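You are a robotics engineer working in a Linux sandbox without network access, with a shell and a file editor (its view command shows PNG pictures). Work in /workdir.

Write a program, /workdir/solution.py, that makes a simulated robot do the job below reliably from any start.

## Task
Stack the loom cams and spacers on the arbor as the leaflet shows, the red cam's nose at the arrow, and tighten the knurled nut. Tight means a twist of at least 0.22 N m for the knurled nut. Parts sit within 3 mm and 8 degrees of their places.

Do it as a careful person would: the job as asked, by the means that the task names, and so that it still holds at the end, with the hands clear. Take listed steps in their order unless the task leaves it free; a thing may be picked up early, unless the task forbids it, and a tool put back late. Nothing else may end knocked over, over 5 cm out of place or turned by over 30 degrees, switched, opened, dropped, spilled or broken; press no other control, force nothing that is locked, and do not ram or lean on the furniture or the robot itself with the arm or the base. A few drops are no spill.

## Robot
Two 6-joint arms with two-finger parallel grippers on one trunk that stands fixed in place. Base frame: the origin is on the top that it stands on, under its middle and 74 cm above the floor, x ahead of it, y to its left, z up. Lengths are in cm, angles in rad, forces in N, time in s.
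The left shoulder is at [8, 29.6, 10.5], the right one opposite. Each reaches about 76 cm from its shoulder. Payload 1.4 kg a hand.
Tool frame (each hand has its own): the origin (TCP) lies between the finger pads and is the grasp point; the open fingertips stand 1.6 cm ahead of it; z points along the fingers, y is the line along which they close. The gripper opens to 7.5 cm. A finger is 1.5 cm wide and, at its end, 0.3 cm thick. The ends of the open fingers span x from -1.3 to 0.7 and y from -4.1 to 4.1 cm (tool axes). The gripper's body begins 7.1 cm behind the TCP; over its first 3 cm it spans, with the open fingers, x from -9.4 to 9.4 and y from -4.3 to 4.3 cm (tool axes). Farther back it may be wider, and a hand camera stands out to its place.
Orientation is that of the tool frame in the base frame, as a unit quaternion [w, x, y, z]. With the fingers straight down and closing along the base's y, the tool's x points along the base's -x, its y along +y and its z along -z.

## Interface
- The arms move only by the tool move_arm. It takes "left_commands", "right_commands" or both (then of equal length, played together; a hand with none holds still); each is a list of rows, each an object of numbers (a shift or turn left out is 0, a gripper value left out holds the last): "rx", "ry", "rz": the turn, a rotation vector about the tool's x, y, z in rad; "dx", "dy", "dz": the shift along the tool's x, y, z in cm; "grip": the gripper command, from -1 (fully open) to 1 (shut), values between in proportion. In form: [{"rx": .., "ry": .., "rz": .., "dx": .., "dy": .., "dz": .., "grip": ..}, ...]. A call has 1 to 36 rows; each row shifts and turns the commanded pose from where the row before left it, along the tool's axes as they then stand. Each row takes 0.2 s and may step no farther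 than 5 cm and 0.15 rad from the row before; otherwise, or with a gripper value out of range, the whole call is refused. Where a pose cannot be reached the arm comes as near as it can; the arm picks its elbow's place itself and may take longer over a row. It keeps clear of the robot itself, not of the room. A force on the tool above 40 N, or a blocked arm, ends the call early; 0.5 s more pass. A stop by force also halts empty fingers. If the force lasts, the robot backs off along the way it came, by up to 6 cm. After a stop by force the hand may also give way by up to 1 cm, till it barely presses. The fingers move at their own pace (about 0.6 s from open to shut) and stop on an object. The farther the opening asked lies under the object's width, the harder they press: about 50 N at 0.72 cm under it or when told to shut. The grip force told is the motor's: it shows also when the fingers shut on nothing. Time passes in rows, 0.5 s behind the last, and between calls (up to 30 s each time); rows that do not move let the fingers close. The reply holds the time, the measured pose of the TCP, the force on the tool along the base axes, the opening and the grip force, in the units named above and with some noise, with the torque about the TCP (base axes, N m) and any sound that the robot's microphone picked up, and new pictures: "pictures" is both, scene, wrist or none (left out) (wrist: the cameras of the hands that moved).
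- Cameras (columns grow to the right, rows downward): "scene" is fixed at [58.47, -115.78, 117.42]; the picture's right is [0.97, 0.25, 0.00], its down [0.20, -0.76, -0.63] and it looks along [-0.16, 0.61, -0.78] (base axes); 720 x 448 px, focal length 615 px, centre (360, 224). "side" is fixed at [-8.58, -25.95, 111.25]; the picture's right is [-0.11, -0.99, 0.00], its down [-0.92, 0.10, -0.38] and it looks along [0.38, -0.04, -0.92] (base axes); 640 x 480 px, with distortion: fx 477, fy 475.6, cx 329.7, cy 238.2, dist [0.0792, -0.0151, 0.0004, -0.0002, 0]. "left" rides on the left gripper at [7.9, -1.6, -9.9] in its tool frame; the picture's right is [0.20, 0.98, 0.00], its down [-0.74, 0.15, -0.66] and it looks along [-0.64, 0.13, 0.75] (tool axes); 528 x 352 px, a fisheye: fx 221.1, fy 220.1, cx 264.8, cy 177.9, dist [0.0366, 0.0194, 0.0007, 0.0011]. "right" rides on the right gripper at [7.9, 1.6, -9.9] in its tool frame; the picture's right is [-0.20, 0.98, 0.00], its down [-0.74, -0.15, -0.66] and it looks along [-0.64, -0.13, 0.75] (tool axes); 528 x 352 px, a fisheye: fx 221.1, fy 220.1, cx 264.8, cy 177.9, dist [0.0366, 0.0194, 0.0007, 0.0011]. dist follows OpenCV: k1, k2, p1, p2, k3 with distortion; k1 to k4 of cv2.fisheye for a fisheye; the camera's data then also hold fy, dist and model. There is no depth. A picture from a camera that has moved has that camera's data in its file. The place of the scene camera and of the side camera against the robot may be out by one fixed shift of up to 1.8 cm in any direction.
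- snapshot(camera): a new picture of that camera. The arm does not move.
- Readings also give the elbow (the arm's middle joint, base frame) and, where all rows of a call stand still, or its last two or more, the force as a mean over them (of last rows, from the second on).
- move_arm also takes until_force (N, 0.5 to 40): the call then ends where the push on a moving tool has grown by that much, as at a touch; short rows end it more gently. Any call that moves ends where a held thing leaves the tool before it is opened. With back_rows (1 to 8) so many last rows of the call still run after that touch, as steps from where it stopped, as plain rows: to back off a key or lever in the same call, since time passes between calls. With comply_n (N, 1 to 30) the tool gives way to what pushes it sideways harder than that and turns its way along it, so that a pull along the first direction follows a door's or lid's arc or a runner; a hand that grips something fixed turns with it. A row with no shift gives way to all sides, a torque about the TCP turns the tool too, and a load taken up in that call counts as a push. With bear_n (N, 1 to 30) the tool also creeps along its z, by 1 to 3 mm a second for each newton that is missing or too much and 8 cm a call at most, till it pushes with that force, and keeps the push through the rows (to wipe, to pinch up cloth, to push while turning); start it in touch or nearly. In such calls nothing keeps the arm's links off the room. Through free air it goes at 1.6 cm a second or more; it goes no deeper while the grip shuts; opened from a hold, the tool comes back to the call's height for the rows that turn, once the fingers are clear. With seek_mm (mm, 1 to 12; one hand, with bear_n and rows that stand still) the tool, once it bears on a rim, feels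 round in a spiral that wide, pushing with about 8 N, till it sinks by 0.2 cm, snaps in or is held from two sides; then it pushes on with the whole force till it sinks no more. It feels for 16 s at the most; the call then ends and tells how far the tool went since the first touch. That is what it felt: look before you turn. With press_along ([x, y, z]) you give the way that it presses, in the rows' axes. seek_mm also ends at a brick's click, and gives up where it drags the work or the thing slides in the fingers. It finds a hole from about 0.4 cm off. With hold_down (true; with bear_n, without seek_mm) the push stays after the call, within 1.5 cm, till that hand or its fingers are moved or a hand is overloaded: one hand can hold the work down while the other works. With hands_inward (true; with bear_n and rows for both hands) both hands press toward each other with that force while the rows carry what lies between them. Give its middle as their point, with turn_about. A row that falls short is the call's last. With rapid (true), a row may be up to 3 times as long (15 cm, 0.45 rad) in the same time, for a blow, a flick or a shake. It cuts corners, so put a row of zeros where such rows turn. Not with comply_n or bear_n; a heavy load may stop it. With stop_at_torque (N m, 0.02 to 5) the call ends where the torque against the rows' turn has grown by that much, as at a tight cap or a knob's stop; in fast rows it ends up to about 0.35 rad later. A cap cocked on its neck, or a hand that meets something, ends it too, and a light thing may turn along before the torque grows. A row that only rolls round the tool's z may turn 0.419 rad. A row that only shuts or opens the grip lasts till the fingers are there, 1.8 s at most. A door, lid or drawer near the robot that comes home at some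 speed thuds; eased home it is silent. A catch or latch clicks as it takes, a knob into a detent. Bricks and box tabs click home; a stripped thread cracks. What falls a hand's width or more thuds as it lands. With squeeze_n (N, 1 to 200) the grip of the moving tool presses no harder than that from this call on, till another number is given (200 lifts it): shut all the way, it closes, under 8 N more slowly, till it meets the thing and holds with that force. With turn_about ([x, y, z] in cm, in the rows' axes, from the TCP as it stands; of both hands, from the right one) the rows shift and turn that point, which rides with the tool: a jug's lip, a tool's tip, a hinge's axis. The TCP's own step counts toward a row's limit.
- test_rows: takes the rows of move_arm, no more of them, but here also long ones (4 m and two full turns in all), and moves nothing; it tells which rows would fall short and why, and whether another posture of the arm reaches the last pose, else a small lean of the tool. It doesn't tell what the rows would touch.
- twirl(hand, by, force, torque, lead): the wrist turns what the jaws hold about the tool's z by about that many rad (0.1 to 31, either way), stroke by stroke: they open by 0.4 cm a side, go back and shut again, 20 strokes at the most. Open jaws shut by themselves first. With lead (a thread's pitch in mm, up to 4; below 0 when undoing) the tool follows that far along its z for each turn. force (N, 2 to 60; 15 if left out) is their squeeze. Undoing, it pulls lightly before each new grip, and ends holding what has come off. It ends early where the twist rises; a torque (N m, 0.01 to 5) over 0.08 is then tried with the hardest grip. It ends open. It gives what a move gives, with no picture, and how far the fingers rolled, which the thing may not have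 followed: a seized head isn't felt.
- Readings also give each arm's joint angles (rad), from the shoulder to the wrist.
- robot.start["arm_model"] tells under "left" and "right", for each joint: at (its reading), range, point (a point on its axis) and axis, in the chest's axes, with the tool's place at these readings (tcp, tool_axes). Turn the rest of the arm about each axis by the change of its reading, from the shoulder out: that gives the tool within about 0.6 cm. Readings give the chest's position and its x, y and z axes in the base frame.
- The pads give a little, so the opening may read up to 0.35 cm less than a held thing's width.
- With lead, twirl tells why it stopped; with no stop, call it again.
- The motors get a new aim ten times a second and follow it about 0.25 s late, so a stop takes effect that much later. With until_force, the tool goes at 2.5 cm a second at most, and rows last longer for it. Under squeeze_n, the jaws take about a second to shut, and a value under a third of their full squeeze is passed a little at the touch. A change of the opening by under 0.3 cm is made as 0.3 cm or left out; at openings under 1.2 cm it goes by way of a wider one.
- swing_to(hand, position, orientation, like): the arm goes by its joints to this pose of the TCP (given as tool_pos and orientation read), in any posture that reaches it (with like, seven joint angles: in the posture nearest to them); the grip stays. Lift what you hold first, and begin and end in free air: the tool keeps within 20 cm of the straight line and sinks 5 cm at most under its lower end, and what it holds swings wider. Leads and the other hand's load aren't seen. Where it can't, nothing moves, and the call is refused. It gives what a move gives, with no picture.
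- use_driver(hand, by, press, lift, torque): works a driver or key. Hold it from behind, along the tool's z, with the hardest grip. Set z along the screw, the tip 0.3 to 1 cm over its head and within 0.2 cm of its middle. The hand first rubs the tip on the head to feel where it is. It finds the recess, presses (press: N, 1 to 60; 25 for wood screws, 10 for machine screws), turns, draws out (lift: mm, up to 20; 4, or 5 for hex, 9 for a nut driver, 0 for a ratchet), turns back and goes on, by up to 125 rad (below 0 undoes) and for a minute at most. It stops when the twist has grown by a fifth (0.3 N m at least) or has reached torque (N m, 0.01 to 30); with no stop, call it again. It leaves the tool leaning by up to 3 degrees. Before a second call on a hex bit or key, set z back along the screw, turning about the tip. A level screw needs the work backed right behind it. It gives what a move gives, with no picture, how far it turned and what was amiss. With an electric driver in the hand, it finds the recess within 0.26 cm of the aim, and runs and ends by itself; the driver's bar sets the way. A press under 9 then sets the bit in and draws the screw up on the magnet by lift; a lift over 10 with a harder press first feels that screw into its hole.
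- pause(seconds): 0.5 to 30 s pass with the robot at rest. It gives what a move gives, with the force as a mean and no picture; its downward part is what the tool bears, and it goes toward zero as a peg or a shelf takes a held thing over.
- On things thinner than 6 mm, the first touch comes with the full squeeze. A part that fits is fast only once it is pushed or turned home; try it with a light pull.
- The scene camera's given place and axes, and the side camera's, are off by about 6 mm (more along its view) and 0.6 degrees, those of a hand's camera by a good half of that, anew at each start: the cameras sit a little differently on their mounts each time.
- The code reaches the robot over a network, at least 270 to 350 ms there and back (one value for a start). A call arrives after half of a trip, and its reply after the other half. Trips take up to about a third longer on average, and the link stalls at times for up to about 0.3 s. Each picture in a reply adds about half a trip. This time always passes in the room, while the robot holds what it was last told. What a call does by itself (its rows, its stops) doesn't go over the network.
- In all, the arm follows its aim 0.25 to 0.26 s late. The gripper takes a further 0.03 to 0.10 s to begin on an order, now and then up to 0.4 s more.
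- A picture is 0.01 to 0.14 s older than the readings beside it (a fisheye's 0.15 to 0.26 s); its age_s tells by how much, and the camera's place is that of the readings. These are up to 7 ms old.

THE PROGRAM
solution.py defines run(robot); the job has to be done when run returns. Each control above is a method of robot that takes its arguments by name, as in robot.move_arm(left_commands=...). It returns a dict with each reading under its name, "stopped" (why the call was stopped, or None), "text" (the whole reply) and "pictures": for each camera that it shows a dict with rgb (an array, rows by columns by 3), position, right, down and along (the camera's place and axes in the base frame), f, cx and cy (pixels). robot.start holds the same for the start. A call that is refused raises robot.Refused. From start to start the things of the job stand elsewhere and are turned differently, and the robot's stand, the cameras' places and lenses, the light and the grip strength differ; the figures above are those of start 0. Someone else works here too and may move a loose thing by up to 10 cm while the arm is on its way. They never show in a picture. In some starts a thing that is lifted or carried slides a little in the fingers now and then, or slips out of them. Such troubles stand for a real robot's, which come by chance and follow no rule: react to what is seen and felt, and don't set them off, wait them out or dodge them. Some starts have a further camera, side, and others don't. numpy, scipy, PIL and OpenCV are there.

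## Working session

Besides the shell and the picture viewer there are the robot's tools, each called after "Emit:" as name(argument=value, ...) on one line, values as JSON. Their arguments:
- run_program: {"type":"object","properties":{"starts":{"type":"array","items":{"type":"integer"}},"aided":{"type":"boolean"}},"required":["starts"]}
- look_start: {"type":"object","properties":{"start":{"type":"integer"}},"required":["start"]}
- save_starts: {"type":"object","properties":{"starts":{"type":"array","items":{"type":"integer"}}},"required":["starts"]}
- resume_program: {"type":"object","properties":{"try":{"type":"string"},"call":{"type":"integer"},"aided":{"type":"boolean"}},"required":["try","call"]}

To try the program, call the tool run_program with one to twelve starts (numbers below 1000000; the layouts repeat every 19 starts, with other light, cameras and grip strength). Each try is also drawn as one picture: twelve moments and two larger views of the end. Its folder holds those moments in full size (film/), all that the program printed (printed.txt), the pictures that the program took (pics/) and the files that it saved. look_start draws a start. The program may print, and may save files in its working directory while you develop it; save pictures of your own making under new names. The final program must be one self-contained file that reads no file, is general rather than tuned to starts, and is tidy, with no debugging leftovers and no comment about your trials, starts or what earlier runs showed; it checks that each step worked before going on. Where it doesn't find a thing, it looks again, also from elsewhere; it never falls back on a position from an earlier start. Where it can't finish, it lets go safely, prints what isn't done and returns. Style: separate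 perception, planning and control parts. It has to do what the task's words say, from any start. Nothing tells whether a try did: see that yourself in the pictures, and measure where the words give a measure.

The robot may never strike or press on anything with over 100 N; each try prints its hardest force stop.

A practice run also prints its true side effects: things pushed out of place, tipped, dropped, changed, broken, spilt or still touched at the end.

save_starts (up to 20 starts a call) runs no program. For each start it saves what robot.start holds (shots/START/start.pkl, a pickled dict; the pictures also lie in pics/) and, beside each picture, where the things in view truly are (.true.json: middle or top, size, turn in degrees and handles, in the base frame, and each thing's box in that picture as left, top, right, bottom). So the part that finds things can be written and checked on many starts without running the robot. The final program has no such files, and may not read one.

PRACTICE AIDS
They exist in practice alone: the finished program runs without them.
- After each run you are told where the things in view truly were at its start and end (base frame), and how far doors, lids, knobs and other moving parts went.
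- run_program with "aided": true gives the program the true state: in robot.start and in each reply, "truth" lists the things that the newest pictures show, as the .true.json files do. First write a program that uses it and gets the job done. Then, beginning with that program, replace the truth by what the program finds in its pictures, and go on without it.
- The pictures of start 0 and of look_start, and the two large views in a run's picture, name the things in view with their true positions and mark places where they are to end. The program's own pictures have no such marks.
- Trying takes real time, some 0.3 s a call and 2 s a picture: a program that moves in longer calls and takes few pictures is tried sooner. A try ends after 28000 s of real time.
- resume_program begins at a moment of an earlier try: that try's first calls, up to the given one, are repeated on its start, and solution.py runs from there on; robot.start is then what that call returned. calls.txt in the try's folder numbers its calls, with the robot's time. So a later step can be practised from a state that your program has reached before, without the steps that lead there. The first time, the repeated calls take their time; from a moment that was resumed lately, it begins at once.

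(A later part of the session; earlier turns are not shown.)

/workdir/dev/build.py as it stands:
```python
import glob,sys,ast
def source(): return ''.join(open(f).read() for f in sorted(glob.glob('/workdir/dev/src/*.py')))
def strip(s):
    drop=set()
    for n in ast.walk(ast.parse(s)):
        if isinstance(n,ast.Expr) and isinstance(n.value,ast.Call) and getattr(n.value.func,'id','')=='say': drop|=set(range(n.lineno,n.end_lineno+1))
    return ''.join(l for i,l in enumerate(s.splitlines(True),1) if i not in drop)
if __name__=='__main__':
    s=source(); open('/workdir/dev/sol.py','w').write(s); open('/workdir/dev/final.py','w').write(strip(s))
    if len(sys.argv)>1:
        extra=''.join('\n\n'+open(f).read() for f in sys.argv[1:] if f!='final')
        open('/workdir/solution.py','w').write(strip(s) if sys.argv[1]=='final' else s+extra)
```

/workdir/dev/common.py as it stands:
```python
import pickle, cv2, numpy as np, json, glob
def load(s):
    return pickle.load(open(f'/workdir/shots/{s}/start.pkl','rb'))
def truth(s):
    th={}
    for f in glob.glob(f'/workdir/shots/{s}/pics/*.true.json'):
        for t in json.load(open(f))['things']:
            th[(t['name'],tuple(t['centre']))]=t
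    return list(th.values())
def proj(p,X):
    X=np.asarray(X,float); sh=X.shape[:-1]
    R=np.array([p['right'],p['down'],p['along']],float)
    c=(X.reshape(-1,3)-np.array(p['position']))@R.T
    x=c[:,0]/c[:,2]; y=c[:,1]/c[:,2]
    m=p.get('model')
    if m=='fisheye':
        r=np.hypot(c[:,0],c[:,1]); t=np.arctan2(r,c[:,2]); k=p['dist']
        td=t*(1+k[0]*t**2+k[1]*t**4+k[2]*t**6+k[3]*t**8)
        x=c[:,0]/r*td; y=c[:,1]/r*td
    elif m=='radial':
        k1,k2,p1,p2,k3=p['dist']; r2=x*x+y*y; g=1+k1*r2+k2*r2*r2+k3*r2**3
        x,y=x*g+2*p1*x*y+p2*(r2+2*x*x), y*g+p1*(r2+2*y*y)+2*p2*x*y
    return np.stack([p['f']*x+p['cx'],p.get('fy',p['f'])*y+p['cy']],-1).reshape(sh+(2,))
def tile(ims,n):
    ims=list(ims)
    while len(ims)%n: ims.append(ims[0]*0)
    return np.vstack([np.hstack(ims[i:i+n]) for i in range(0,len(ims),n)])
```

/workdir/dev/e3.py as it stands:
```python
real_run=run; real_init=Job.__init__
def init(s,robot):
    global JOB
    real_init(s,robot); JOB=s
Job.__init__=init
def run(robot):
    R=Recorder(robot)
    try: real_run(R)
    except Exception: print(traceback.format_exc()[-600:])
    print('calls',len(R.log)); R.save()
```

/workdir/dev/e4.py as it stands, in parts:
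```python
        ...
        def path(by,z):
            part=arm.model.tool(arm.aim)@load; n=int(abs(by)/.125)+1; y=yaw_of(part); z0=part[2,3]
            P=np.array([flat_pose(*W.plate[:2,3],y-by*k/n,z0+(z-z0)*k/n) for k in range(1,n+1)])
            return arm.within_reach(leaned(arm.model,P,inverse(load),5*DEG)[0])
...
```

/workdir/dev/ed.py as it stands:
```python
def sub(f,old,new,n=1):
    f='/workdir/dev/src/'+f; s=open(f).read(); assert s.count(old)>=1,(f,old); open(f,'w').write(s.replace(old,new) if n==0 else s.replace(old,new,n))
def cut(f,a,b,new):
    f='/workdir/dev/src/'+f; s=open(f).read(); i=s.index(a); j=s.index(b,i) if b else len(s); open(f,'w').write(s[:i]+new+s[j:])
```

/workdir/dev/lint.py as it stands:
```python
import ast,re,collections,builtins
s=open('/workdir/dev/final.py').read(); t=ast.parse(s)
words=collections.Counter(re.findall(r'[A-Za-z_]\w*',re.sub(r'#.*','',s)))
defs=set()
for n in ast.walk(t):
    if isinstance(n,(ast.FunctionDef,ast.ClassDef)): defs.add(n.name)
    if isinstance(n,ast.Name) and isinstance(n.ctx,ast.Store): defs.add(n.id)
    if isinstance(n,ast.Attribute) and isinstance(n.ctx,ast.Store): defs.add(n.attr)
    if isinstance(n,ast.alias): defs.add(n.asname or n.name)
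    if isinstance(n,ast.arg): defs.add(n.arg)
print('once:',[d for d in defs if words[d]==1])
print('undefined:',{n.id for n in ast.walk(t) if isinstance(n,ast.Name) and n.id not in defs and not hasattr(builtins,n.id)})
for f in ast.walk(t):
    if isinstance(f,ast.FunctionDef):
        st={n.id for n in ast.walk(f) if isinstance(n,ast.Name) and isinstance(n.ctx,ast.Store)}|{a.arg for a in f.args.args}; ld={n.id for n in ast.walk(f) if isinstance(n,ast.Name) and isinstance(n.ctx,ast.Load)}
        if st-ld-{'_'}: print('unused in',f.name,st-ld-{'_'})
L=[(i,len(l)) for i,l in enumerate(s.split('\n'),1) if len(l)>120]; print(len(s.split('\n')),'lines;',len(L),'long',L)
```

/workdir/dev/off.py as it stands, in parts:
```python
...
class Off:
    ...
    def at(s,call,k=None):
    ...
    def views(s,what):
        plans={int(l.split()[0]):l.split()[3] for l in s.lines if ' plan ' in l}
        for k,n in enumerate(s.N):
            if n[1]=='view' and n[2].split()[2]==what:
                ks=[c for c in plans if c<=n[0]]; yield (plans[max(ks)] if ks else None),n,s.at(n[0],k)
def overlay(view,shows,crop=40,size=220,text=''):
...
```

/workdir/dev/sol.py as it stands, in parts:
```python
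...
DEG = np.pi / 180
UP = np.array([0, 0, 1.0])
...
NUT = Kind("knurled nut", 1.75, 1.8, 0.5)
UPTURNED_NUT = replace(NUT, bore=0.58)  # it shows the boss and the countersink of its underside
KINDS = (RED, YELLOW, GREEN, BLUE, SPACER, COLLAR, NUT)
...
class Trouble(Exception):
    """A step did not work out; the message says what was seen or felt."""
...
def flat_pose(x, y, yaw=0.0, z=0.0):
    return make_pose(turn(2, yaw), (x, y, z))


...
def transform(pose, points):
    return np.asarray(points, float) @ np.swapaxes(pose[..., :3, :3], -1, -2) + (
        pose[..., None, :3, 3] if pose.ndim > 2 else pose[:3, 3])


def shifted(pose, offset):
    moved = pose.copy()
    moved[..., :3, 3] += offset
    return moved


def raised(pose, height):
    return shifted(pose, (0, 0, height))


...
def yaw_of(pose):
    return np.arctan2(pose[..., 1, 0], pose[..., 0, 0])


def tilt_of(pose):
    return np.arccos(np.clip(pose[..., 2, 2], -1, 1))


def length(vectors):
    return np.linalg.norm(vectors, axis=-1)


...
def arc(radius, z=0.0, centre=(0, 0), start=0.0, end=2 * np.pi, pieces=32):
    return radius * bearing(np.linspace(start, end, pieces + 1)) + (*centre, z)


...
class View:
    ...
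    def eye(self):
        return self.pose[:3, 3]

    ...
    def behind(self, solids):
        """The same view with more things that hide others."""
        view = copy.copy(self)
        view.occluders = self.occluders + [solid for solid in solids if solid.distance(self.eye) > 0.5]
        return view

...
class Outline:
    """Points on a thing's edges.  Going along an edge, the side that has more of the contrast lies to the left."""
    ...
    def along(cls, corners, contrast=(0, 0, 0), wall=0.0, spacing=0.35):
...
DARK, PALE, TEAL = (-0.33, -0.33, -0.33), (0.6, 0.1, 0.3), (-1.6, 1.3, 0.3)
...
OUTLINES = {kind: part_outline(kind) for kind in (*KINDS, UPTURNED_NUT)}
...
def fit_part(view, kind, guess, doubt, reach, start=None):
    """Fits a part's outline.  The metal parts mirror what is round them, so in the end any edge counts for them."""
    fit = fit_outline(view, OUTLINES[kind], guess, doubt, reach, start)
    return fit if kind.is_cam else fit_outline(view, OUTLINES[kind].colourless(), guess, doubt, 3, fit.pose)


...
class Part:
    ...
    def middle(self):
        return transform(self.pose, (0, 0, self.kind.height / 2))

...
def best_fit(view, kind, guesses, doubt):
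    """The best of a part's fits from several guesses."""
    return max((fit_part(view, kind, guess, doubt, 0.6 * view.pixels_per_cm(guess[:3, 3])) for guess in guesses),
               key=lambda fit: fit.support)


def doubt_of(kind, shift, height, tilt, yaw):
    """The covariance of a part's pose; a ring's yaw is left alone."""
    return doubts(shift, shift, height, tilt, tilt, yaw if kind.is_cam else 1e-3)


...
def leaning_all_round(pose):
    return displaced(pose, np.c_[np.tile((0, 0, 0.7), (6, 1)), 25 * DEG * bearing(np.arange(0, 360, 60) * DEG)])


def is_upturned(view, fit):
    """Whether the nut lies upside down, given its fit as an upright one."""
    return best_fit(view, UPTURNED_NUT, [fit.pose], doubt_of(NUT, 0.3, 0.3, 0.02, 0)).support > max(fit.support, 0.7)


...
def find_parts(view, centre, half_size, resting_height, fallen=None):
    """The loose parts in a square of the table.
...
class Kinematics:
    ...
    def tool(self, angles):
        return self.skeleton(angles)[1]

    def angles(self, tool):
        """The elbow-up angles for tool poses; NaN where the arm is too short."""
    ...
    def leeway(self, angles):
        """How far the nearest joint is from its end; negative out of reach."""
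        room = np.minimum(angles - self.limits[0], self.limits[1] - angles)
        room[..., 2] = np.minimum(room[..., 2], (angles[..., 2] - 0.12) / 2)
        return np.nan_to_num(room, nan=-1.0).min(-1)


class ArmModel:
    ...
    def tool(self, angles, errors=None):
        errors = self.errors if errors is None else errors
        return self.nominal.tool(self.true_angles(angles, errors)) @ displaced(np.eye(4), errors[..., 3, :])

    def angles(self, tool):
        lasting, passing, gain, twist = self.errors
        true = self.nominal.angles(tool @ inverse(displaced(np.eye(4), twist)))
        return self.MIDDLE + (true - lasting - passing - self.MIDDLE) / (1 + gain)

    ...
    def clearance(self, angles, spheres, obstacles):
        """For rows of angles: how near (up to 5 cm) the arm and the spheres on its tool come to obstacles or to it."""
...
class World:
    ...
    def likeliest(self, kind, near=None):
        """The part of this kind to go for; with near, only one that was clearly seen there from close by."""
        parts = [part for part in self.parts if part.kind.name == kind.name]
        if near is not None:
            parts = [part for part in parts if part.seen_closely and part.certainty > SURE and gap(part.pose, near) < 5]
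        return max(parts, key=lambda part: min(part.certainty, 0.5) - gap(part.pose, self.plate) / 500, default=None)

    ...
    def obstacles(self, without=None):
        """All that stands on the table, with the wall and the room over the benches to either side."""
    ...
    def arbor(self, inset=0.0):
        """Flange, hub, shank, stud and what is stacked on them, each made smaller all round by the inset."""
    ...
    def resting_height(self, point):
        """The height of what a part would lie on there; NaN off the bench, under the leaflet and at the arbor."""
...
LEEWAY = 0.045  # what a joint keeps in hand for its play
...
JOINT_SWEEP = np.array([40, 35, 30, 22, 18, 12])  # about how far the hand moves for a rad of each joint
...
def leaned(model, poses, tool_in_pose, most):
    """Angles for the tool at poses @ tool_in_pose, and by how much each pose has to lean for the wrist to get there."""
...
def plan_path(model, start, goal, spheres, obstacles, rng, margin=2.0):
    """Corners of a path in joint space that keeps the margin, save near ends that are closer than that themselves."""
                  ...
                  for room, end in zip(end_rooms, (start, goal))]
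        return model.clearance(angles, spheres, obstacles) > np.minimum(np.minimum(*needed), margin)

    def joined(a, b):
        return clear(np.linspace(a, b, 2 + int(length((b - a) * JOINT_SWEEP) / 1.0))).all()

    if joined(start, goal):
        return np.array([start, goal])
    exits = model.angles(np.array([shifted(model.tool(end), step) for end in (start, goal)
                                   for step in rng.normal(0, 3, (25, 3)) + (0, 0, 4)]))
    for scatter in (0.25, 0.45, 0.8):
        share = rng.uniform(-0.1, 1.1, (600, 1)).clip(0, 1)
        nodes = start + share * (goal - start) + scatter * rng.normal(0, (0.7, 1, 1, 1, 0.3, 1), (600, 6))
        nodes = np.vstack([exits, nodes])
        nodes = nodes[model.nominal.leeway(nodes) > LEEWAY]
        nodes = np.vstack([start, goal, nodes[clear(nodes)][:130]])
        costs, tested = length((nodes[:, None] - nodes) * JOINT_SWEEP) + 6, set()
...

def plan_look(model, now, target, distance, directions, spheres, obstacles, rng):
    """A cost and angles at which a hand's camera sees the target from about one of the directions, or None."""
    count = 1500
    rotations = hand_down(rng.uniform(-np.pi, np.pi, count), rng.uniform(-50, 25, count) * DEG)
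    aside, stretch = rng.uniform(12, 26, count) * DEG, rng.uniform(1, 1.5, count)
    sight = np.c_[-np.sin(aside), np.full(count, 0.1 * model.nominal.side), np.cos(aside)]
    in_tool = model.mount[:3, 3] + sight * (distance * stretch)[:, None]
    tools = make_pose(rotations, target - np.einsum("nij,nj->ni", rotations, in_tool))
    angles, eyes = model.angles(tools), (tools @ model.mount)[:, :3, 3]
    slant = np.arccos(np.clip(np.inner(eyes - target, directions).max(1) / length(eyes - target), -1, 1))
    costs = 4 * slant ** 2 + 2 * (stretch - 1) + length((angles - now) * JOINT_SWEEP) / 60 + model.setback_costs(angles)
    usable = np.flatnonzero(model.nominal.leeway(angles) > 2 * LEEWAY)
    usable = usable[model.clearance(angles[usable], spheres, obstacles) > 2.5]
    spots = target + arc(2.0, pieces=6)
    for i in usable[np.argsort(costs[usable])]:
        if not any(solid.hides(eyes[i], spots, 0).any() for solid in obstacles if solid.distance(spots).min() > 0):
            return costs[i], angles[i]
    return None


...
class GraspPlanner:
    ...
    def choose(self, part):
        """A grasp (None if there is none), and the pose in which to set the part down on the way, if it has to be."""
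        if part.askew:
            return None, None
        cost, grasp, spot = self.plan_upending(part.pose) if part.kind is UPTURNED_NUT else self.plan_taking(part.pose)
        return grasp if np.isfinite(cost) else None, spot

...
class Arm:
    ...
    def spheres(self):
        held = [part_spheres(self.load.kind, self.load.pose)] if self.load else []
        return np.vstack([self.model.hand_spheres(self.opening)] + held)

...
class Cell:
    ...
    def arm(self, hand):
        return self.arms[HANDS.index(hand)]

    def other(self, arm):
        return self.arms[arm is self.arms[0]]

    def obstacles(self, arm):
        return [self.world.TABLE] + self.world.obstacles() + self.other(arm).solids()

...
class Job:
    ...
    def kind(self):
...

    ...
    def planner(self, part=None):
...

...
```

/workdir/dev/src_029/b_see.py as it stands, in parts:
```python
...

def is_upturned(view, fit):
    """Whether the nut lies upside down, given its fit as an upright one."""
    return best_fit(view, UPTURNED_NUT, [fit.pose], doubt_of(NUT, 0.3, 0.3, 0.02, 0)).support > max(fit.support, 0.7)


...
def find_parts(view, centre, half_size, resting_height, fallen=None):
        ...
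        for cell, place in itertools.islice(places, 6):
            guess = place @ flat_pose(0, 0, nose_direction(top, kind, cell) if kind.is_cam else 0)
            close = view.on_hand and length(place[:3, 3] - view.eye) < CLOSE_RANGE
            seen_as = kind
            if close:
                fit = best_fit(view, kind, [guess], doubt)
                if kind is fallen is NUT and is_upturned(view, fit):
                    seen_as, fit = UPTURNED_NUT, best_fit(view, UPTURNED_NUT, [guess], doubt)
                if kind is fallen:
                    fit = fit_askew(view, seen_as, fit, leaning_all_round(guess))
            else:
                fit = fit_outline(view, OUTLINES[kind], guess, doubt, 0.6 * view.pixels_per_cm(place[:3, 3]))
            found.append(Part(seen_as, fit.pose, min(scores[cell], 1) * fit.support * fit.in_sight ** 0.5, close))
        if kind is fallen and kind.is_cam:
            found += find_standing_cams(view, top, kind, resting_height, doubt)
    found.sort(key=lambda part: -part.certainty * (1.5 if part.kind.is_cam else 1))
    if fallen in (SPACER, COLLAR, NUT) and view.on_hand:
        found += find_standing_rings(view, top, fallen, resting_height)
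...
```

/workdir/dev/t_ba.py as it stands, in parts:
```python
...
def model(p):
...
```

```bash
cd /workdir; for d in runs/031_*; do echo "${d: -3} $(grep -h " tight " $d/say.txt | cut -c1-120)"; done; grep -nE "plan|TROUBLE|grip|placed|shove" runs/031_start120/say.txt | sed -n '/collar/,$p' | cut -c1-150 | head -40; echo; grep -nE "plan|TROUBLE|grip|placed|shove" runs/031_start112/say.txt | sed -n 6,16p | cut -c1-150; echo;  grep -B3 -A1 "out of reach" runs/031_start11[48]/say.txt runs/030_start110/say.txt -h | cut -c1-150
```

```text
112 597 t1279 tight 38.12 [0.08 0.09 0.06 0.05 0.1  0.09 0.11 0.25 0.3  0.43] 0.08
113 582 t1289 tight 38.12 [0.08 0.07 0.08 0.06 0.11 0.19 0.24 0.29 0.4  0.55] 0.08
114 591 t1158 tight 38.25 [0.09 0.07 0.09 0.09 0.11 0.13 0.21 0.3  0.36 0.44] 0.08
115 580 t1304 tight 38.25 [0.08 0.07 0.07 0.11 0.07 0.11 0.2  0.3  0.35 0.48] 0.07
116 569 t1228 tight 38.62 [0.05 0.06 0.07 0.04 0.05 0.13 0.26 0.33 0.39 0.45] 0.06
117 550 t1201 tight 38.25 [0.07 0.08 0.09 0.14 0.04 0.16 0.29 0.33 0.42 0.53] 0.08
118 672 t1382 tight 38.25 [0.06 0.05 0.09 0.07 0.07 0.07 0.19 0.25 0.33 0.47] 0.07
120 648 t1470 tight 38.12 [0.07 0.1  0.1  0.09 0.06 0.14 0.24 0.26 0.39 0.53] 0.08
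123 675 t1559 tight 38.62 [0.08 0.09 0.09 0.09 0.07 0.13 0.29 0.31 0.39 0.53] 0.07
124 536 t1130 tight 38.00 [0.04 0.06 0.07 0.05 0.08 0.18 0.22 0.26 0.32 0.47] 0.08
127 491 t1060 tight 38.25 [0.05 0.12 0.13 0.12 0.11 0.09 0.14 0.22 0.35 0.51] 0.09
128 549 t1176 tight 38.38 [0.1  0.07 0.08 0.06 0.07 0.13 0.21 0.23 0.34 0.43] 0.08
185:331 t717 plan thrust collar [  5.16 -10.74   0.19] 0.92 False left 0.00 None
186:333 t726 TROUBLE there is no free way for the left arm
187:335 t744 plan thrust collar [  5.16 -10.66   0.25] 0.26 False left 0.00 None
188:337 t753 TROUBLE there is no free way for the left arm
189:339 t773 plan thrust collar [  5.42 -10.65   0.22] 0.34 False left 0.00 None
190:341 t782 TROUBLE there is no free way for the left arm
191:343 t798 plan thrust collar [  5.45 -10.46   0.24] 0.85 False left 0.00 None
192:345 t808 TROUBLE there is no free way for the left arm
193:347 t826 plan thrust collar [  5.49 -10.34   0.41] 0.31 False left 0.00 None
199:359 t876 grip 4.07 52.50
217:389 t927 placed True 0.76 0.94 [ 0.01 -0.02 -0.09 -0.08  0.01 -0.  ]
218:391 t935 plan knurled nut [16.77  3.61 -0.07] 0.06 False left 0.00 None
219:393 t944 TROUBLE the left arm stopped short: out of reach
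220:396 t953 plan knurled nut [16.66  3.96  0.17] 17.70 False
228:413 t1000 shove [ 0.11  0.05  0.44  0.55 -0.26 -0.52]
229:414 t1004 shove [-0.12  0.19  0.47  0.55 -0.06  0.33]
230:418 t1011 plan knurled nut [15.98  3.12  0.27] 33.28 False
233:425 t1028 TROUBLE the knurled nut is not where it was seen
234:429 t1038 plan knurled nut [16.54  3.35  0.08] 12.24 False
240:440 t1067 shove [-0.08  0.09  0.39 -0.04  0.07 -0.2 ]
241:441 t1071 shove [ 0.17  1.4   0.93  3.36 -0.94  0.37]
242:444 t1079 plan knurled nut [16.75  3.17 -0.16] 0.11 False left 0.00 None
248:455 t1114 grip 3.43 51.80
269:652 t1474 placed True 0.69 1.00 [ 0.03  0.04 -0.02 -0.26  0.53  0.  ]

50:106 t259 placed True 0.70 0.77 [ 0.01  0.04 -0.    0.3  -0.01  0.  ]
51:106 t259 TROUBLE there is no free way for the left arm
52:124 t340 plan yellow cam [ 13.03 -17.27   0.07] 0.05 False right -12.00 None
58:132 t358 grip 4.48 52.70
76:162 t406 placed True 1.00 0.81 [ 0.02  0.04 -0.03 -0.3  -0.21  0.39]
77:165 t416 plan spacer [ 22.56 -15.96   0.04] 0.21 False right 12.00 None
83:173 t433 grip 3.27 52.60
95:194 t472 placed True 0.90 0.75 [ 0.02  0.1   0.09 -0.08  0.21 -0.  ]
96:200 t497 plan green cam [26.15 48.94 -0.16] 0.25 False left 0.00 None
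102:209 t517 grip 4.48 53.10
116:233 t557 placed True 0.92 0.86 [-0.04  0.02 -0.1  -0.36 -0.22 -0.42]

554 t1089 stroke 29.75 [0.08 0.05 0.1  0.07 0.08 0.1  0.09 0.08 0.08 0.08] [ 0.07 -0.13 13.06]
571 t1122 stroke 34.00 [0.08 0.06 0.05 0.05 0.06 0.07 0.07 0.08 0.08 0.08] [ 0.15 -0.21 13.  ]
591 t1158 tight 38.25 [0.09 0.07 0.09 0.09 0.11 0.13 0.21 0.3  0.36 0.44] 0.08
592 t1160 TROUBLE the right arm stopped short: out of reach
595 t1163 placed False 0.87 1.00 [ 0.06  0.05  0.1  -0.87  0.97 -0.  ]
--
655 t1353 stroke 35.75 [0.08 0.11 0.07 0.11 0.09 0.07 0.08 0.08 0.07 0.06] [-0.27 -0.16 13.18]
664 t1369 stroke 37.38 [0.07 0.08 0.08 0.07 0.06 0.05 0.09 0.07 0.07 0.07] [-0.16 -0.05 13.14]
672 t1382 tight 38.25 [0.06 0.05 0.09 0.07 0.07 0.07 0.19 0.25 0.33 0.47] 0.07
673 t1383 TROUBLE the right arm stopped short: out of reach
676 t1386 placed False 0.81 1.00 [-0.    0.   -0.01  0.49 -0.44  0.  ]
--
288 t640 down 11.10 0 0.21
289 t642 down 10.20 0 0.15
290 t642 load 0.88 True [-0.02 -0.01 -0.03 -0.23  0.7   0.06] [  0.03   0.03  10.31   0.42  -0.12 -89.28]
291 t644 TROUBLE the right arm stopped short: out of reach
294 t649 TROUBLE the right arm stopped short: out of reach
296 t650 placed False 1.00 0.89 [ 0.03 -0.04 -0.1   0.18 -0.06  0.31]
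```

```bash
cd /workdir/dev; export OMP_NUM_THREADS=1 OPENBLAS_NUM_THREADS=1; sed -n 218,247p ../runs/031_start120/say.txt | cut -c1-150; cat > t_n120.py <<'E'
from off import *
O=Off('031_start120'); ims=[]
for j in (391,396,418,429,444):
    v=O.at(j); W=O.J.world; p=W.likeliest(NUT); g=flat_pose(*p.middle[:2]); doubt=doubt_of(NUT,0.6,0.45,0.02,0.3)
    ray=v.eye-p.middle
    f=best_fit(v,NUT,[g],doubt); a=best_fit(v,NUT,leaning_all_round(g),doubt_of(NUT,0.6,0.4,0.15,0.3))
    print(j,'dist',length(ray).round(1),'slant',(np.arccos(ray[2]/length(ray))/DEG).round(),'flat',round(f.support,2),f.pose[:3,3],'askew',round(a.support,2),(tilt_of(a.pose)/DEG).round(),a.pose[:3,3],'noted',p.pose[:3,3],(tilt_of(p.pose)/DEG).round(),round(p.certainty,2))
    ims+=[overlay(v,[(OUTLINES[NUT],q)],32,250,f'{j} {t}') for q,t in ((f.pose,'flat'),(p.pose,'noted'))]
cv2.imwrite('/tmp/a.png',tile(ims[::2]+ims[1::2],5))
E
python t_n120.py
```

```text
391 t935 plan knurled nut [16.77  3.61 -0.07] 0.06 False left 0.00 None
393 t944 TROUBLE the left arm stopped short: out of reach
396 t953 plan knurled nut [16.66  3.96  0.17] 17.70 False
401 t984 sight knurled nut 0.85 0.92 [  0.23  -0.18  -0.18  -8.23 -12.49  -0.5 ] -0.02
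405 t990 sight knurled nut 0.62 0.46 [ 0.    0.08 -0.15 -1.26 -1.27  0.05] -0.17
405 t990 miss 0.10 [ 0.01 -0.15 -0.05]
408 t994 sight knurled nut 0.82 0.65 [-0.24  0.06  0.24 -7.78 -8.38  0.21] 0.08
408 t994 miss 0.10 [-0.2   0.    0.28]
412 t998 sight knurled nut 0.86 0.67 [-0.05  0.02  0.1  -8.38 -8.86  0.26] 0.17
412 t998 miss 0.10 [-0.15  0.11  0.13]
413 t1000 shove [ 0.11  0.05  0.44  0.55 -0.26 -0.52]
414 t1004 shove [-0.12  0.19  0.47  0.55 -0.06  0.33]
418 t1011 plan knurled nut [15.98  3.12  0.27] 33.28 False
421 t1022 sight knurled nut 0.79 1.00 [  0.53   0.33  -0.04  11.14 -23.01   0.99] 0.23
425 t1028 sight knurled nut 0.41 0.42 [ 0.19 -0.35 -0.08 -1.58 -3.27  1.96] 0.15
425 t1028 TROUBLE the knurled nut is not where it was seen
429 t1038 plan knurled nut [16.54  3.35  0.08] 12.24 False
433 t1057 sight knurled nut 0.71 0.92 [ 0.12  0.21 -0.21  8.86 -7.26 -0.36] -0.13
436 t1062 sight knurled nut 0.89 0.54 [-0.18  0.04 -0.04  8.58 -6.12 -0.48] -0.16
436 t1062 miss 0.10 [-0.18 -0.05 -0.09]
439 t1065 sight knurled nut 0.90 0.56 [ 0.08 -0.09  0.04  8.74 -5.38 -0.61] -0.13
439 t1065 miss 0.10 [ 0.09 -0.05  0.06]
440 t1067 shove [-0.08  0.09  0.39 -0.04  0.07 -0.2 ]
441 t1071 shove [ 0.17  1.4   0.93  3.36 -0.94  0.37]
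444 t1079 plan knurled nut [16.75  3.17 -0.16] 0.11 False left 0.00 None
449 t1106 sight knurled nut 0.92 1.00 [-0.21 -0.12  0.34  0.29  0.53  0.  ] 0.18
452 t1109 sight knurled nut 0.83 1.00 [ 0.09 -0.11  0.1  -0.02  0.5  -0.  ] 0.28
452 t1109 miss 2.40 [ 0.01 -0.13  0.24]
454 t1112 sight knurled nut 0.75 1.00 [ 0.12  0.08  0.13 -0.21  0.49 -0.  ] 0.42
454 t1112 miss 0 [ 0.16  0.   -0.04]
391 dist 17.7 slant 7.0 flat 0.65 [16.77  3.61 -0.07] askew 0.81 15.0 [16.4   3.47  0.16] noted [16.77  3.61 -0.07] 0.0 0.35
396 dist 16.9 slant 7.0 flat 0.63 [17.02  3.66 -0.05] askew 0.79 18.0 [16.65  3.95  0.17] noted [16.66  3.96  0.17] 18.0 0.35
418 dist 18.7 slant 17.0 flat 0.62 [16.71  3.55 -0.16] askew 0.77 33.0 [15.98  3.12  0.25] noted [15.98  3.12  0.27] 33.0 0.35
429 dist 18.3 slant 7.0 flat 0.62 [16.82  3.55 -0.28] askew 0.79 12.0 [16.54  3.34  0.08] noted [16.54  3.35  0.08] 12.0 0.35
444 dist 17.8 slant 15.0 flat 0.69 [16.75  3.18 -0.17] askew 0.77 34.0 [16.66  4.02  0.31] noted [16.75  3.17 -0.16] 0.0 0.35
```

View /tmp/a.png

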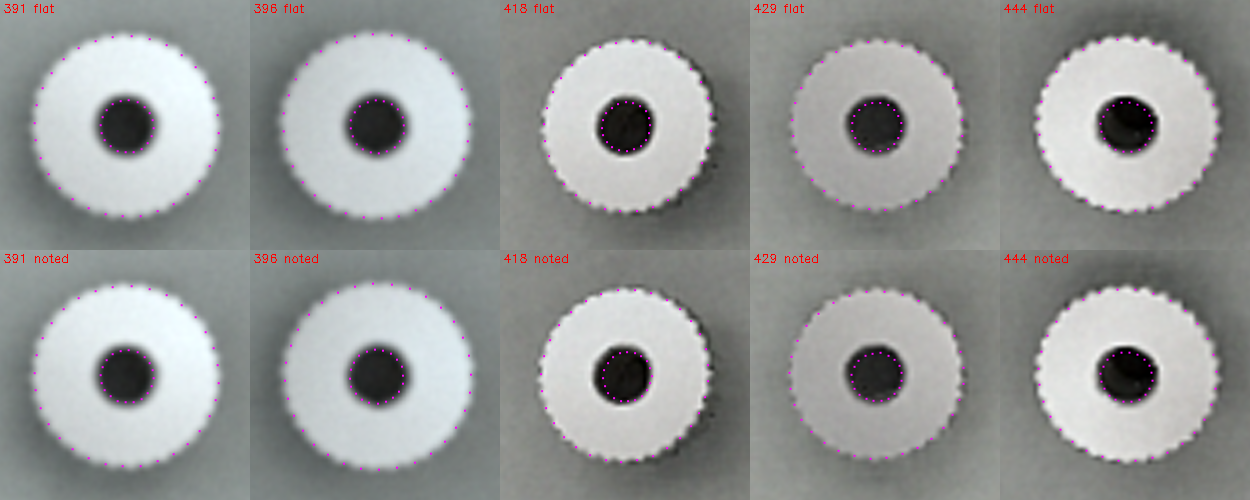

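```bash
cd /workdir/dev; export OMP_NUM_THREADS=1 OPENBLAS_NUM_THREADS=1; cat > t_false.py <<'E'
from off import *
import os,collections
R=collections.defaultdict(list)
for d in sorted(glob.glob('/workdir/runs/031_*')):
    O=Off(os.path.basename(d))
    for l in O.lines:
        if ' plan ' not in l: continue
        j=int(l.split()[0]); kind=[k for k in KINDS if f'plan {k.name}' in l][0]; pos=np.array(l.split('[')[1].split(']')[0].split(),float)
        v=O.at(j); W=O.J.world; v=v.behind(W.arbor()[2:])
        P=[p for p in find_parts(v,pos,8,W.resting_height,kind) if p.kind.name==kind.name and length(p.middle[:2]-pos[:2])<2.5]
        g=flat_pose(*pos[:2],yaw_of(P[0].pose) if P else 0); f=best_fit(v,kind,[g],doubt_of(kind,0.6,0.45,0.02,0.3))
        R['cam' if kind.is_cam else kind.name].append(f"{f.support:.2f}"+''.join(f"(T{tilt_of(p.pose)/DEG:.0f}@{d[-3:]}:{j})" for p in P if p.askew)+''.join(f'(U@{d[-3:]}:{j})' for p in P if p.kind is UPTURNED_NUT)+('' if P else '(none)'))
for k,v in R.items(): print(k,' '.join(sorted(v)))
E
python t_false.py
```

```text
cam 1.00 1.00 1.00 1.00 1.00 1.00 1.00 1.00 1.00 1.00 1.00 1.00 1.00 1.00 1.00 1.00 1.00 1.00 1.00 1.00 1.00 1.00 1.00 1.00 1.00 1.00 1.00 1.00 1.00 1.00 1.00 1.00 1.00 1.00 1.00 1.00 1.00 1.00 1.00 1.00 1.00 1.00 1.00 1.00 1.00 1.00 1.00 1.00 1.00 1.00 1.00 1.00 1.00 1.00 1.00
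spacer 0.69(T25@115:181) 0.81 0.85 0.87 0.87 0.88 0.88 0.88 0.88 0.90 0.90 0.90 0.90 0.90 0.94 0.94 0.96 0.96 0.96 0.98 0.98 0.98 0.98 0.98 0.98 0.98 0.98 0.98 1.00 1.00 1.00 1.00 1.00 1.00 1.00 1.00 1.00 1.00 1.00 1.00 1.00
thrust collar 0.81 0.85 0.85 0.85 0.85 0.87 0.88 0.90 0.92 0.92 0.92 0.94 0.94 0.94 0.94 0.94 0.98 0.98
knurled nut 0.21(T33@120:418) 0.62 0.62(T13@120:429) 0.62(T20@127:305) 0.62(T21@114:399) 0.63 0.63(T22@115:366) 0.63(T23@123:458) 0.63(T25@123:479) 0.65 0.65 0.67(T14@112:363) 0.69 0.69 0.73 0.73 0.73 0.73 0.77 0.79 0.79 0.81 0.83 0.85 1.00
```

```bash
cd /workdir/dev; export OMP_NUM_THREADS=1 OPENBLAS_NUM_THREADS=1; cat > t_bore.py <<'E'
from off import *
import os,collections
B=(0.5,0.52,0.54,0.56,0.58); R=collections.defaultdict(list)
def outl(b): return Outline.along(arc(NUT.radius-0.03,NUT.height))+Outline.along(arc(b,NUT.height,pieces=20),DARK)
O0=OUTLINES[NUT]
for d in sorted(glob.glob('/workdir/runs/031_*')+glob.glob('/workdir/runs/029_*')):
    O=Off(os.path.basename(d))
    for l in O.lines:
        if ' plan knurled' not in l: continue
        j=int(l.split()[0]); pos=np.array(l.split('[')[1].split(']')[0].split(),float); w=l.split(']')[1].split()
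        if float(w[0])>60: continue
        v=O.at(j); g=flat_pose(*pos[:2]); row=[]
        if float(w[0])>10:
            p=O.J.world.likeliest(NUT); g=flat_pose(*transform(p.pose,(0,0,1.8))[:2])
        for b in B:
            OUTLINES[NUT]=outl(b); f=best_fit(v,NUT,[g],doubt_of(NUT,0.6,0.45,0.02,0.3)); row.append((f.support,f.pose[2,3],is_upturned(v,f)))
        R['plan up' if w[1]=='True' else 'plan'].append(row)
    for kind,n,v in O.views('load'):
        if kind!='knurled': continue
        pose=n[5][0]; row=[]
        for b in B:
            OUTLINES[NUT]=outl(b); f=fit_part(v,NUT,pose,doubt_of(NUT,0.2,0.2,0.02,0.1),7); row.append((f.support,(f.pose-pose)[2,3],0))
        R['load'].append(row)
    for kind,n,v in O.views('sight'):
        if kind!='knurled' or 'nut' not in n[2] or tilt_of(n[5][0])>3*DEG: continue
        pose=n[5][0]; row=[]
        for b in B:
            OUTLINES[NUT]=outl(b); f=best_fit(v,NUT,[pose],doubt_of(NUT,0.5,0.4,0.015,0.1)); row.append((f.support,f.pose[2,3],is_upturned(v,f)))
        R['sight'].append(row)
for k,v in R.items():
    v=np.array(v,float); print(k,len(v))
    print('  mean',v[...,0].mean(0),'p10',np.percentile(v[...,0],10,0),'min',v[...,0].min(0),'z',v[...,1].mean(0),'upturned',v[...,2].sum(0))
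E
python t_bore.py
```

```text
plan up 3
  mean [0.67 0.77 0.79 0.8  0.81] p10 [0.62 0.75 0.72 0.64 0.63] min [0.6  0.75 0.71 0.6  0.58] z [-0.68 -0.54 -0.55 -0.67 -0.7 ] upturned [3. 2. 2. 2. 2.]
plan 36
  mean [0.72 0.85 0.97 1.   0.99] p10 [0.62 0.75 0.91 1.   0.99] min [0.62 0.71 0.87 0.92 0.88] z [-0.23 -0.22 -0.22 -0.23 -0.25] upturned [0. 0. 0. 0. 0.]
load 83
  mean [0.78 0.75 0.71 0.73 0.79] p10 [0.67 0.64 0.6  0.57 0.67] min [0.48 0.48 0.48 0.52 0.52] z [-0.01 -0.01  0.    0.01  0.01] upturned [0. 0. 0. 0. 0.]
sight 135
  mean [0.79 0.8  0.8  0.81 0.82] p10 [0.63 0.63 0.63 0.66 0.68] min [0.25 0.23 0.21 0.21 0.17] z [-0.05 -0.06 -0.07 -0.09 -0.1 ] upturned [10. 11. 10. 12. 12.]
```

```bash
cd /workdir/dev; export OMP_NUM_THREADS=1 OPENBLAS_NUM_THREADS=1; python - <<'E'
from ed import *
sub('b_see.py','''                if kind is fallen:
                    fit = fit_askew''','''                if kind is fallen and may_lean(kind, place, resting_height):
                    fit = fit_askew''')
sub('b_see.py','''def is_upturned(view, fit):''','''def may_lean(kind, place, resting_height):
    """Loose parts may lean on each other; the nut is the last of them, so it needs an edge on the bench."""
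    heights = [resting_height(point) for point in transform(place, arc(kind.radius + 1, pieces=12))]
    return kind is not NUT or np.ptp(heights) != 0


def is_upturned(view, fit):''')
E
python build.py; python t_false.py | tail -1; cat > t_way.py <<'E'
from off import *
import time
for run,j,what in (('031_start120',331,'grasp'),('031_start120',339,'grasp'),('031_start112',106,'park')):
    O=Off(run); O.at(j); J=O.J; C=J.cell; W=J.world; a=C.arm('left')
    if what=='grasp':
        p=W.likeliest(J.kind); g,spot=J.planner(p).choose(p); a.opening=g.opening; goal=a.model.angles(raised(p.pose@g.pose,4.5))
        C.other(a).angles=C.other(a).rest
    else: goal=a.rest
    obs=C.obstacles(a); print(run,j,'from',a.angles,a.tool[:3,3],'to',goal,a.model.tool(goal)[:3,3],'rooms',a.model.clearance(np.array([a.angles,goal]),a.spheres(),obs),'other',C.other(a).angles,C.other(a).tool[:3,3])
    print('  by solid',[(i,*a.model.clearance(np.array([a.angles,goal]),a.spheres(),[s]).round(1).tolist()) for i,s in enumerate(obs) if a.model.clearance(np.array([a.angles,goal]),a.spheres(),[s]).min()<2.5])
    res=[]
    for seed in range(10):
        t=time.time()
        try: res.append((len(plan_path(a.model,a.angles,goal,a.spheres(),obs,np.random.default_rng(seed))),round(time.time()-t,1)))
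        except Trouble: res.append((0,round(time.time()-t,1)))
    print('  ',res)
E
python t_way.py; sed -n 105,125p ../runs/031_start112/calls.txt | tr '\n' ';'
```

```text
knurled nut 0.27 0.62 0.62 0.62 0.63 0.63 0.63 0.63 0.63 0.65 0.65 0.67 0.69 0.69 0.73 0.73 0.73 0.73 0.77 0.79 0.79 0.81 0.83 0.85 1.00
031_start120 331 from [ 1.74 -0.25  1.44  1.52 -0.    0.  ] [ 1.52 54.52 21.36] to [-1.48  0.55  1.1   1.48  0.02 -1.5 ] [  5.19 -10.76   6.44] rooms [5.   2.57] other [ 0.7  -0.25  1.43  1.52 -0.   -0.  ] [ 25.33 -14.6   21.18]
  by solid []
   [(0, 11.7), (0, 12.3), (0, 11.4), (4, 9.3), (0, 10.6), (0, 10.6), (0, 11.0), (0, 11.4), (3, 10.3), (0, 10.6)]
031_start120 339 from [ 1.75 -0.26  1.45  1.51 -0.   -0.  ] [ 1.63 54.47 21.29] to [-1.47  0.54  1.11  1.47  0.03 -1.49] [  5.47 -10.66   6.47] rooms [5.   2.58] other [ 0.7  -0.25  1.43  1.52 -0.   -0.  ] [ 25.37 -14.68  21.3 ]
  by solid []
   [(4, 6.9), (0, 12.3), (0, 12.0), (4, 9.5), (4, 7.2), (0, 11.9), (0, 12.0), (0, 12.2), (3, 9.0), (0, 11.8)]
031_start112 106 from [-0.62 -0.13  1.59  1.66  0.22 -1.77] [21.64  9.2  16.4 ] to [ 1.4  -0.25  1.43  1.52  0.    0.  ] [10.58 54.6  21.55] rooms [1.9 5. ] other [-0.19 -0.26  1.45  1.51 -0.01 -0.01] [ 30.15 -34.42  21.01]
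  by solid [(13, 1.9, 5.0)]
   [(0, 1.4), (3, 0.4), (0, 1.3), (0, 1.3), (3, 0.8), (3, 1.1), (3, 0.7), (3, 1.3), (3, 0.4), (0, 1.3)]
105 259.1 s move_arm;106 259.4 s snapshot;107 262.6 s move_arm;108 263.9 s move_arm;109 272.0 s move_arm;110 276.4 s move_arm;111 276.8 s snapshot;112 279.6 s snapshot;113 290.0 s move_arm;114 295.1 s move_arm;115 295.5 s snapshot;116 304.1 s move_arm;117 310.0 s move_arm;118 310.4 s snapshot;119 319.0 s move_arm;120 319.4 s snapshot;121 329.0 s move_arm;122 333.0 s move_arm;123 339.5 s move_arm;124 339.9 s snapshot;125 342.5 s move_arm;
```

```bash
cd /workdir/dev; export OMP_NUM_THREADS=1 OPENBLAS_NUM_THREADS=1; cat > t_way2.py <<'E'
from off import *
import time
def plan2(model, start, goal, spheres, obstacles, rng, margin=2.0, rounds=((0.25,1),(0.45,3),(0.8,3))):
    end_rooms = model.clearance(np.array([start, goal]), spheres, obstacles)
    def clear(angles):
        needed = [room - 0.15 + 0.15 * length((angles - end) * JOINT_SWEEP) for room, end in zip(end_rooms, (start, goal))]
        return model.clearance(angles, spheres, obstacles) > np.minimum(np.minimum(*needed), margin)
    def joined(a, b):
        return clear(np.linspace(a, b, 2 + int(length((b - a) * JOINT_SWEEP) / 1.0))).all()
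    if joined(start, goal): return np.array([start, goal])
    exits = leaned(model,np.array([shifted(model.tool(end), step) for end in (start, goal) for step in rng.normal(0, 3, (25, 3)) + (0, 0, 4)]),np.eye(4),25*DEG)[0]
    for scatter,power in rounds:
        share = rng.uniform(-0.1, 1.1, (600, 1)).clip(0, 1)
        nodes = start + share * (goal - start) + scatter * rng.normal(0, (0.7, 1, 1, 1, 0.3, 1), (600, 6))
        nodes = np.vstack([exits, nodes])
        nodes = nodes[model.nominal.leeway(nodes) > LEEWAY]
        nodes = np.vstack([start, goal, nodes[clear(nodes)][:130 if power==1 else 300]])
        costs, tested = (length((nodes[:, None] - nodes) * JOINT_SWEEP) + 6)**power, set()
        for _ in range(150 if power==1 else 400):
            before, route = dijkstra(costs, indices=1, return_predecessors=True)[1], [0]
            if before[0] < 0: break
            while route[-1] != 1: route.append(before[route[-1]])
            for a, b in zip(route, route[1:]):
                if (a, b) not in tested and not joined(nodes[a], nodes[b]):
                    costs[a, b] = costs[b, a] = np.inf
                    break
                tested.add((a, b))
            else:
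                path=list(nodes[route]); i=0
                while i+2<len(path):
                    if joined(path[i],path[i+2]): del path[i+1]
                    else: i+=1
                return np.array(path)
    raise Trouble('x')
for run,j,what in (('031_start120',331,'grasp'),('031_start120',339,'grasp'),('031_start112',106,'park')):
    O=Off(run); O.at(j); J=O.J; C=J.cell; W=J.world; a=C.arm('left')
    if what=='grasp':
        p=W.likeliest(J.kind); g,spot=J.planner(p).choose(p); a.opening=g.opening; goal=a.model.angles(raised(p.pose@g.pose,4.5))
        C.other(a).angles=C.other(a).rest
    else: goal=a.rest
    obs=C.obstacles(a); res=[]
    for seed in range(10):
        t=time.time()
        try: P=plan2(a.model,a.angles,goal,a.spheres(),obs,np.random.default_rng(seed)); res.append((len(P),int(length(np.diff(P,axis=0)*JOINT_SWEEP).sum()),round(time.time()-t,1)))
        except Trouble: res.append((0,round(time.time()-t,1)))
    print(run,j,res)
E
python t_way2.py
```

```text
031_start120 331 [(5, 165, 2.3), (4, 146, 1.4), (6, 168, 1.1), (4, 162, 1.4), (4, 160, 1.2), (3, 174, 1.7), (3, 160, 1.3), (6, 161, 1.3), (3, 178, 4.1), (7, 160, 1.3)]
031_start120 339 [(5, 165, 2.0), (4, 145, 1.3), (6, 173, 1.3), (4, 161, 1.5), (4, 159, 1.3), (3, 173, 1.9), (4, 165, 1.4), (6, 162, 1.3), (4, 158, 1.4), (4, 167, 1.6)]
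031_start112 106 [(3, 89, 0.2), (3, 85, 0.1), (3, 86, 0.1), (3, 89, 0.2), (3, 92, 0.2), (3, 89, 0.2), (3, 88, 0.2), (3, 85, 0.1), (3, 87, 0.1), (3, 85, 0.1)]
```

```bash
cd /workdir/dev; export OMP_NUM_THREADS=1 OPENBLAS_NUM_THREADS=1; cp sol.py sol_old.py; python - <<'E'
from ed import *
cut('d_plan.py','''    exits = model.angles(np.array([shifted(model.tool(end), step)''','''def plan_look(''','''    exits = [shifted(model.tool(end), step) for end in (start, goal) for step in rng.normal(0, 3, (25, 3)) + 4 * UP]
    exits = leaned(model, np.array(exits), np.eye(4), 25 * DEG)[0]
    for scatter in (0.25, 0.45, 0.8):
        share = rng.uniform(-0.1, 1.1, (600, 1)).clip(0, 1)
        nodes = start + share * (goal - start) + scatter * rng.normal(0, (0.7, 1, 1, 1, 0.3, 1), (600, 6))
        nodes = np.vstack([exits, nodes])
        nodes = nodes[model.nominal.leeway(nodes) > LEEWAY]
        corners = route_through(np.vstack([start, goal, nodes[clear(nodes)][:300]]), joined)
        if corners:
            return straightened(corners, joined)
    raise Trouble(f"there is no free way for the {model.hand} arm")


def route_through(nodes, joined):
    """The nodes that lead from the first to the second one, or None.  Short legs are tried first."""
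    costs, tested = (length((nodes[:, None] - nodes) * JOINT_SWEEP) + 6) ** 3, set()
    for _ in range(400):
        before, route = dijkstra(costs, indices=1, return_predecessors=True)[1], [0]
        if before[0] < 0:
            break
        while route[-1] != 1:
            route.append(before[route[-1]])
        for a, b in zip(route, route[1:]):
            if (a, b) not in tested and not joined(nodes[a], nodes[b]):
                costs[a, b] = costs[b, a] = np.inf
                break
            tested.add((a, b))
        else:
            return list(nodes[route])
    return None


def straightened(corners, joined):
    """The path without the corners that it can cut."""
    kept = [corners[0]]
    for corner, following in zip(corners[1:], corners[2:]):
        if not joined(kept[-1], following):
            kept.append(corner)
    return np.array([*kept, corners[-1]])


''')
E
python build.py; cat > t_way3.py <<'E'
from off import *
import time,os,sol_old
R={'old':[],'new':[]}; rng=np.random.default_rng(1)
for d in sorted(glob.glob('/workdir/runs/031_*'))[::1]:
    O=Off(os.path.basename(d)); ls=[l for l in O.lines if ' plan ' in l or ' placed ' in l]
    for l in [ls[i] for i in rng.permutation(len(ls))[:7]]:
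        j=int(l.split()[0]); O.at(j); J=O.J; C=J.cell; W=J.world
        if ' plan ' in l:
            p=W.likeliest(J.kind); g,spot=J.planner(p).choose(p)
            if g is None: continue
            a=C.arm(g.model.hand); a.opening=g.opening; goal=a.model.angles(raised(p.pose@g.pose,4.5))
        else: a=O.arm; goal=a.rest
        C.other(a).angles=C.other(a).rest; obs=C.obstacles(a); row={}
        for k,f in (('old',sol_old.plan_path),('new',plan_path)):
            t=time.time()
            try:
                P=f(a.model,a.angles,goal,a.spheres(),obs,np.random.default_rng(j))
                dense=np.vstack([np.linspace(x,y,80) for x,y in zip(P,P[1:])]); c=a.model.clearance(dense,a.spheres(),obs)
                row[k]=(len(P),length(np.diff(P,axis=0)*JOINT_SWEEP).sum(),time.time()-t,c.min()-min(c[0],c[-1],2))
            except (Trouble,sol_old.Trouble): row[k]=(0,np.nan,time.time()-t,np.nan)
        if row['old'][0]!=2:
            for k in R: R[k].append(row[k])
for k,v in R.items():
    v=np.array(v); print(k,len(v),'fails',(v[:,0]==0).sum(),'corners/len/time/room',np.nanmean(v,0),'max',np.nanmax(v,0),'least room',np.nanmin(v[:,3]))
E
python t_way3.py; python t_way.py | grep -v -e from -e solid
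```

```text
old 38 fails 0 corners/len/time/room [ 3.08 80.16  0.57  0.15] max [  4.   179.83  12.35   1.27] least room -0.26180758386735414
new 38 fails 0 corners/len/time/room [ 3.21 78.99  0.1   0.1 ] max [  5.   158.34   0.39   0.6 ] least room -0.29773262093984876
   [(6, 0.6), (4, 1.2), (7, 0.5), (5, 0.2), (7, 0.8), (5, 0.3), (3, 3.3), (4, 0.2), (6, 0.4), (5, 0.6)]
   [(6, 0.5), (4, 1.1), (7, 0.3), (5, 0.2), (6, 0.6), (5, 0.3), (4, 3.2), (4, 0.3), (7, 0.2), (5, 0.3)]
   [(3, 0.2), (3, 0.1), (3, 0.1), (3, 0.1), (3, 0.1), (3, 0.1), (3, 0.1), (3, 0.1), (3, 0.1), (3, 0.1)]
```

```bash
cd /workdir; rm dev/sol_old.py; python dev/build.py dev/rec.py dev/e3.py; python dev/lint.py
```

```text
once: ['__add__']
undefined: {'refusal', 'trouble'}
2058 lines; 0 long []
```

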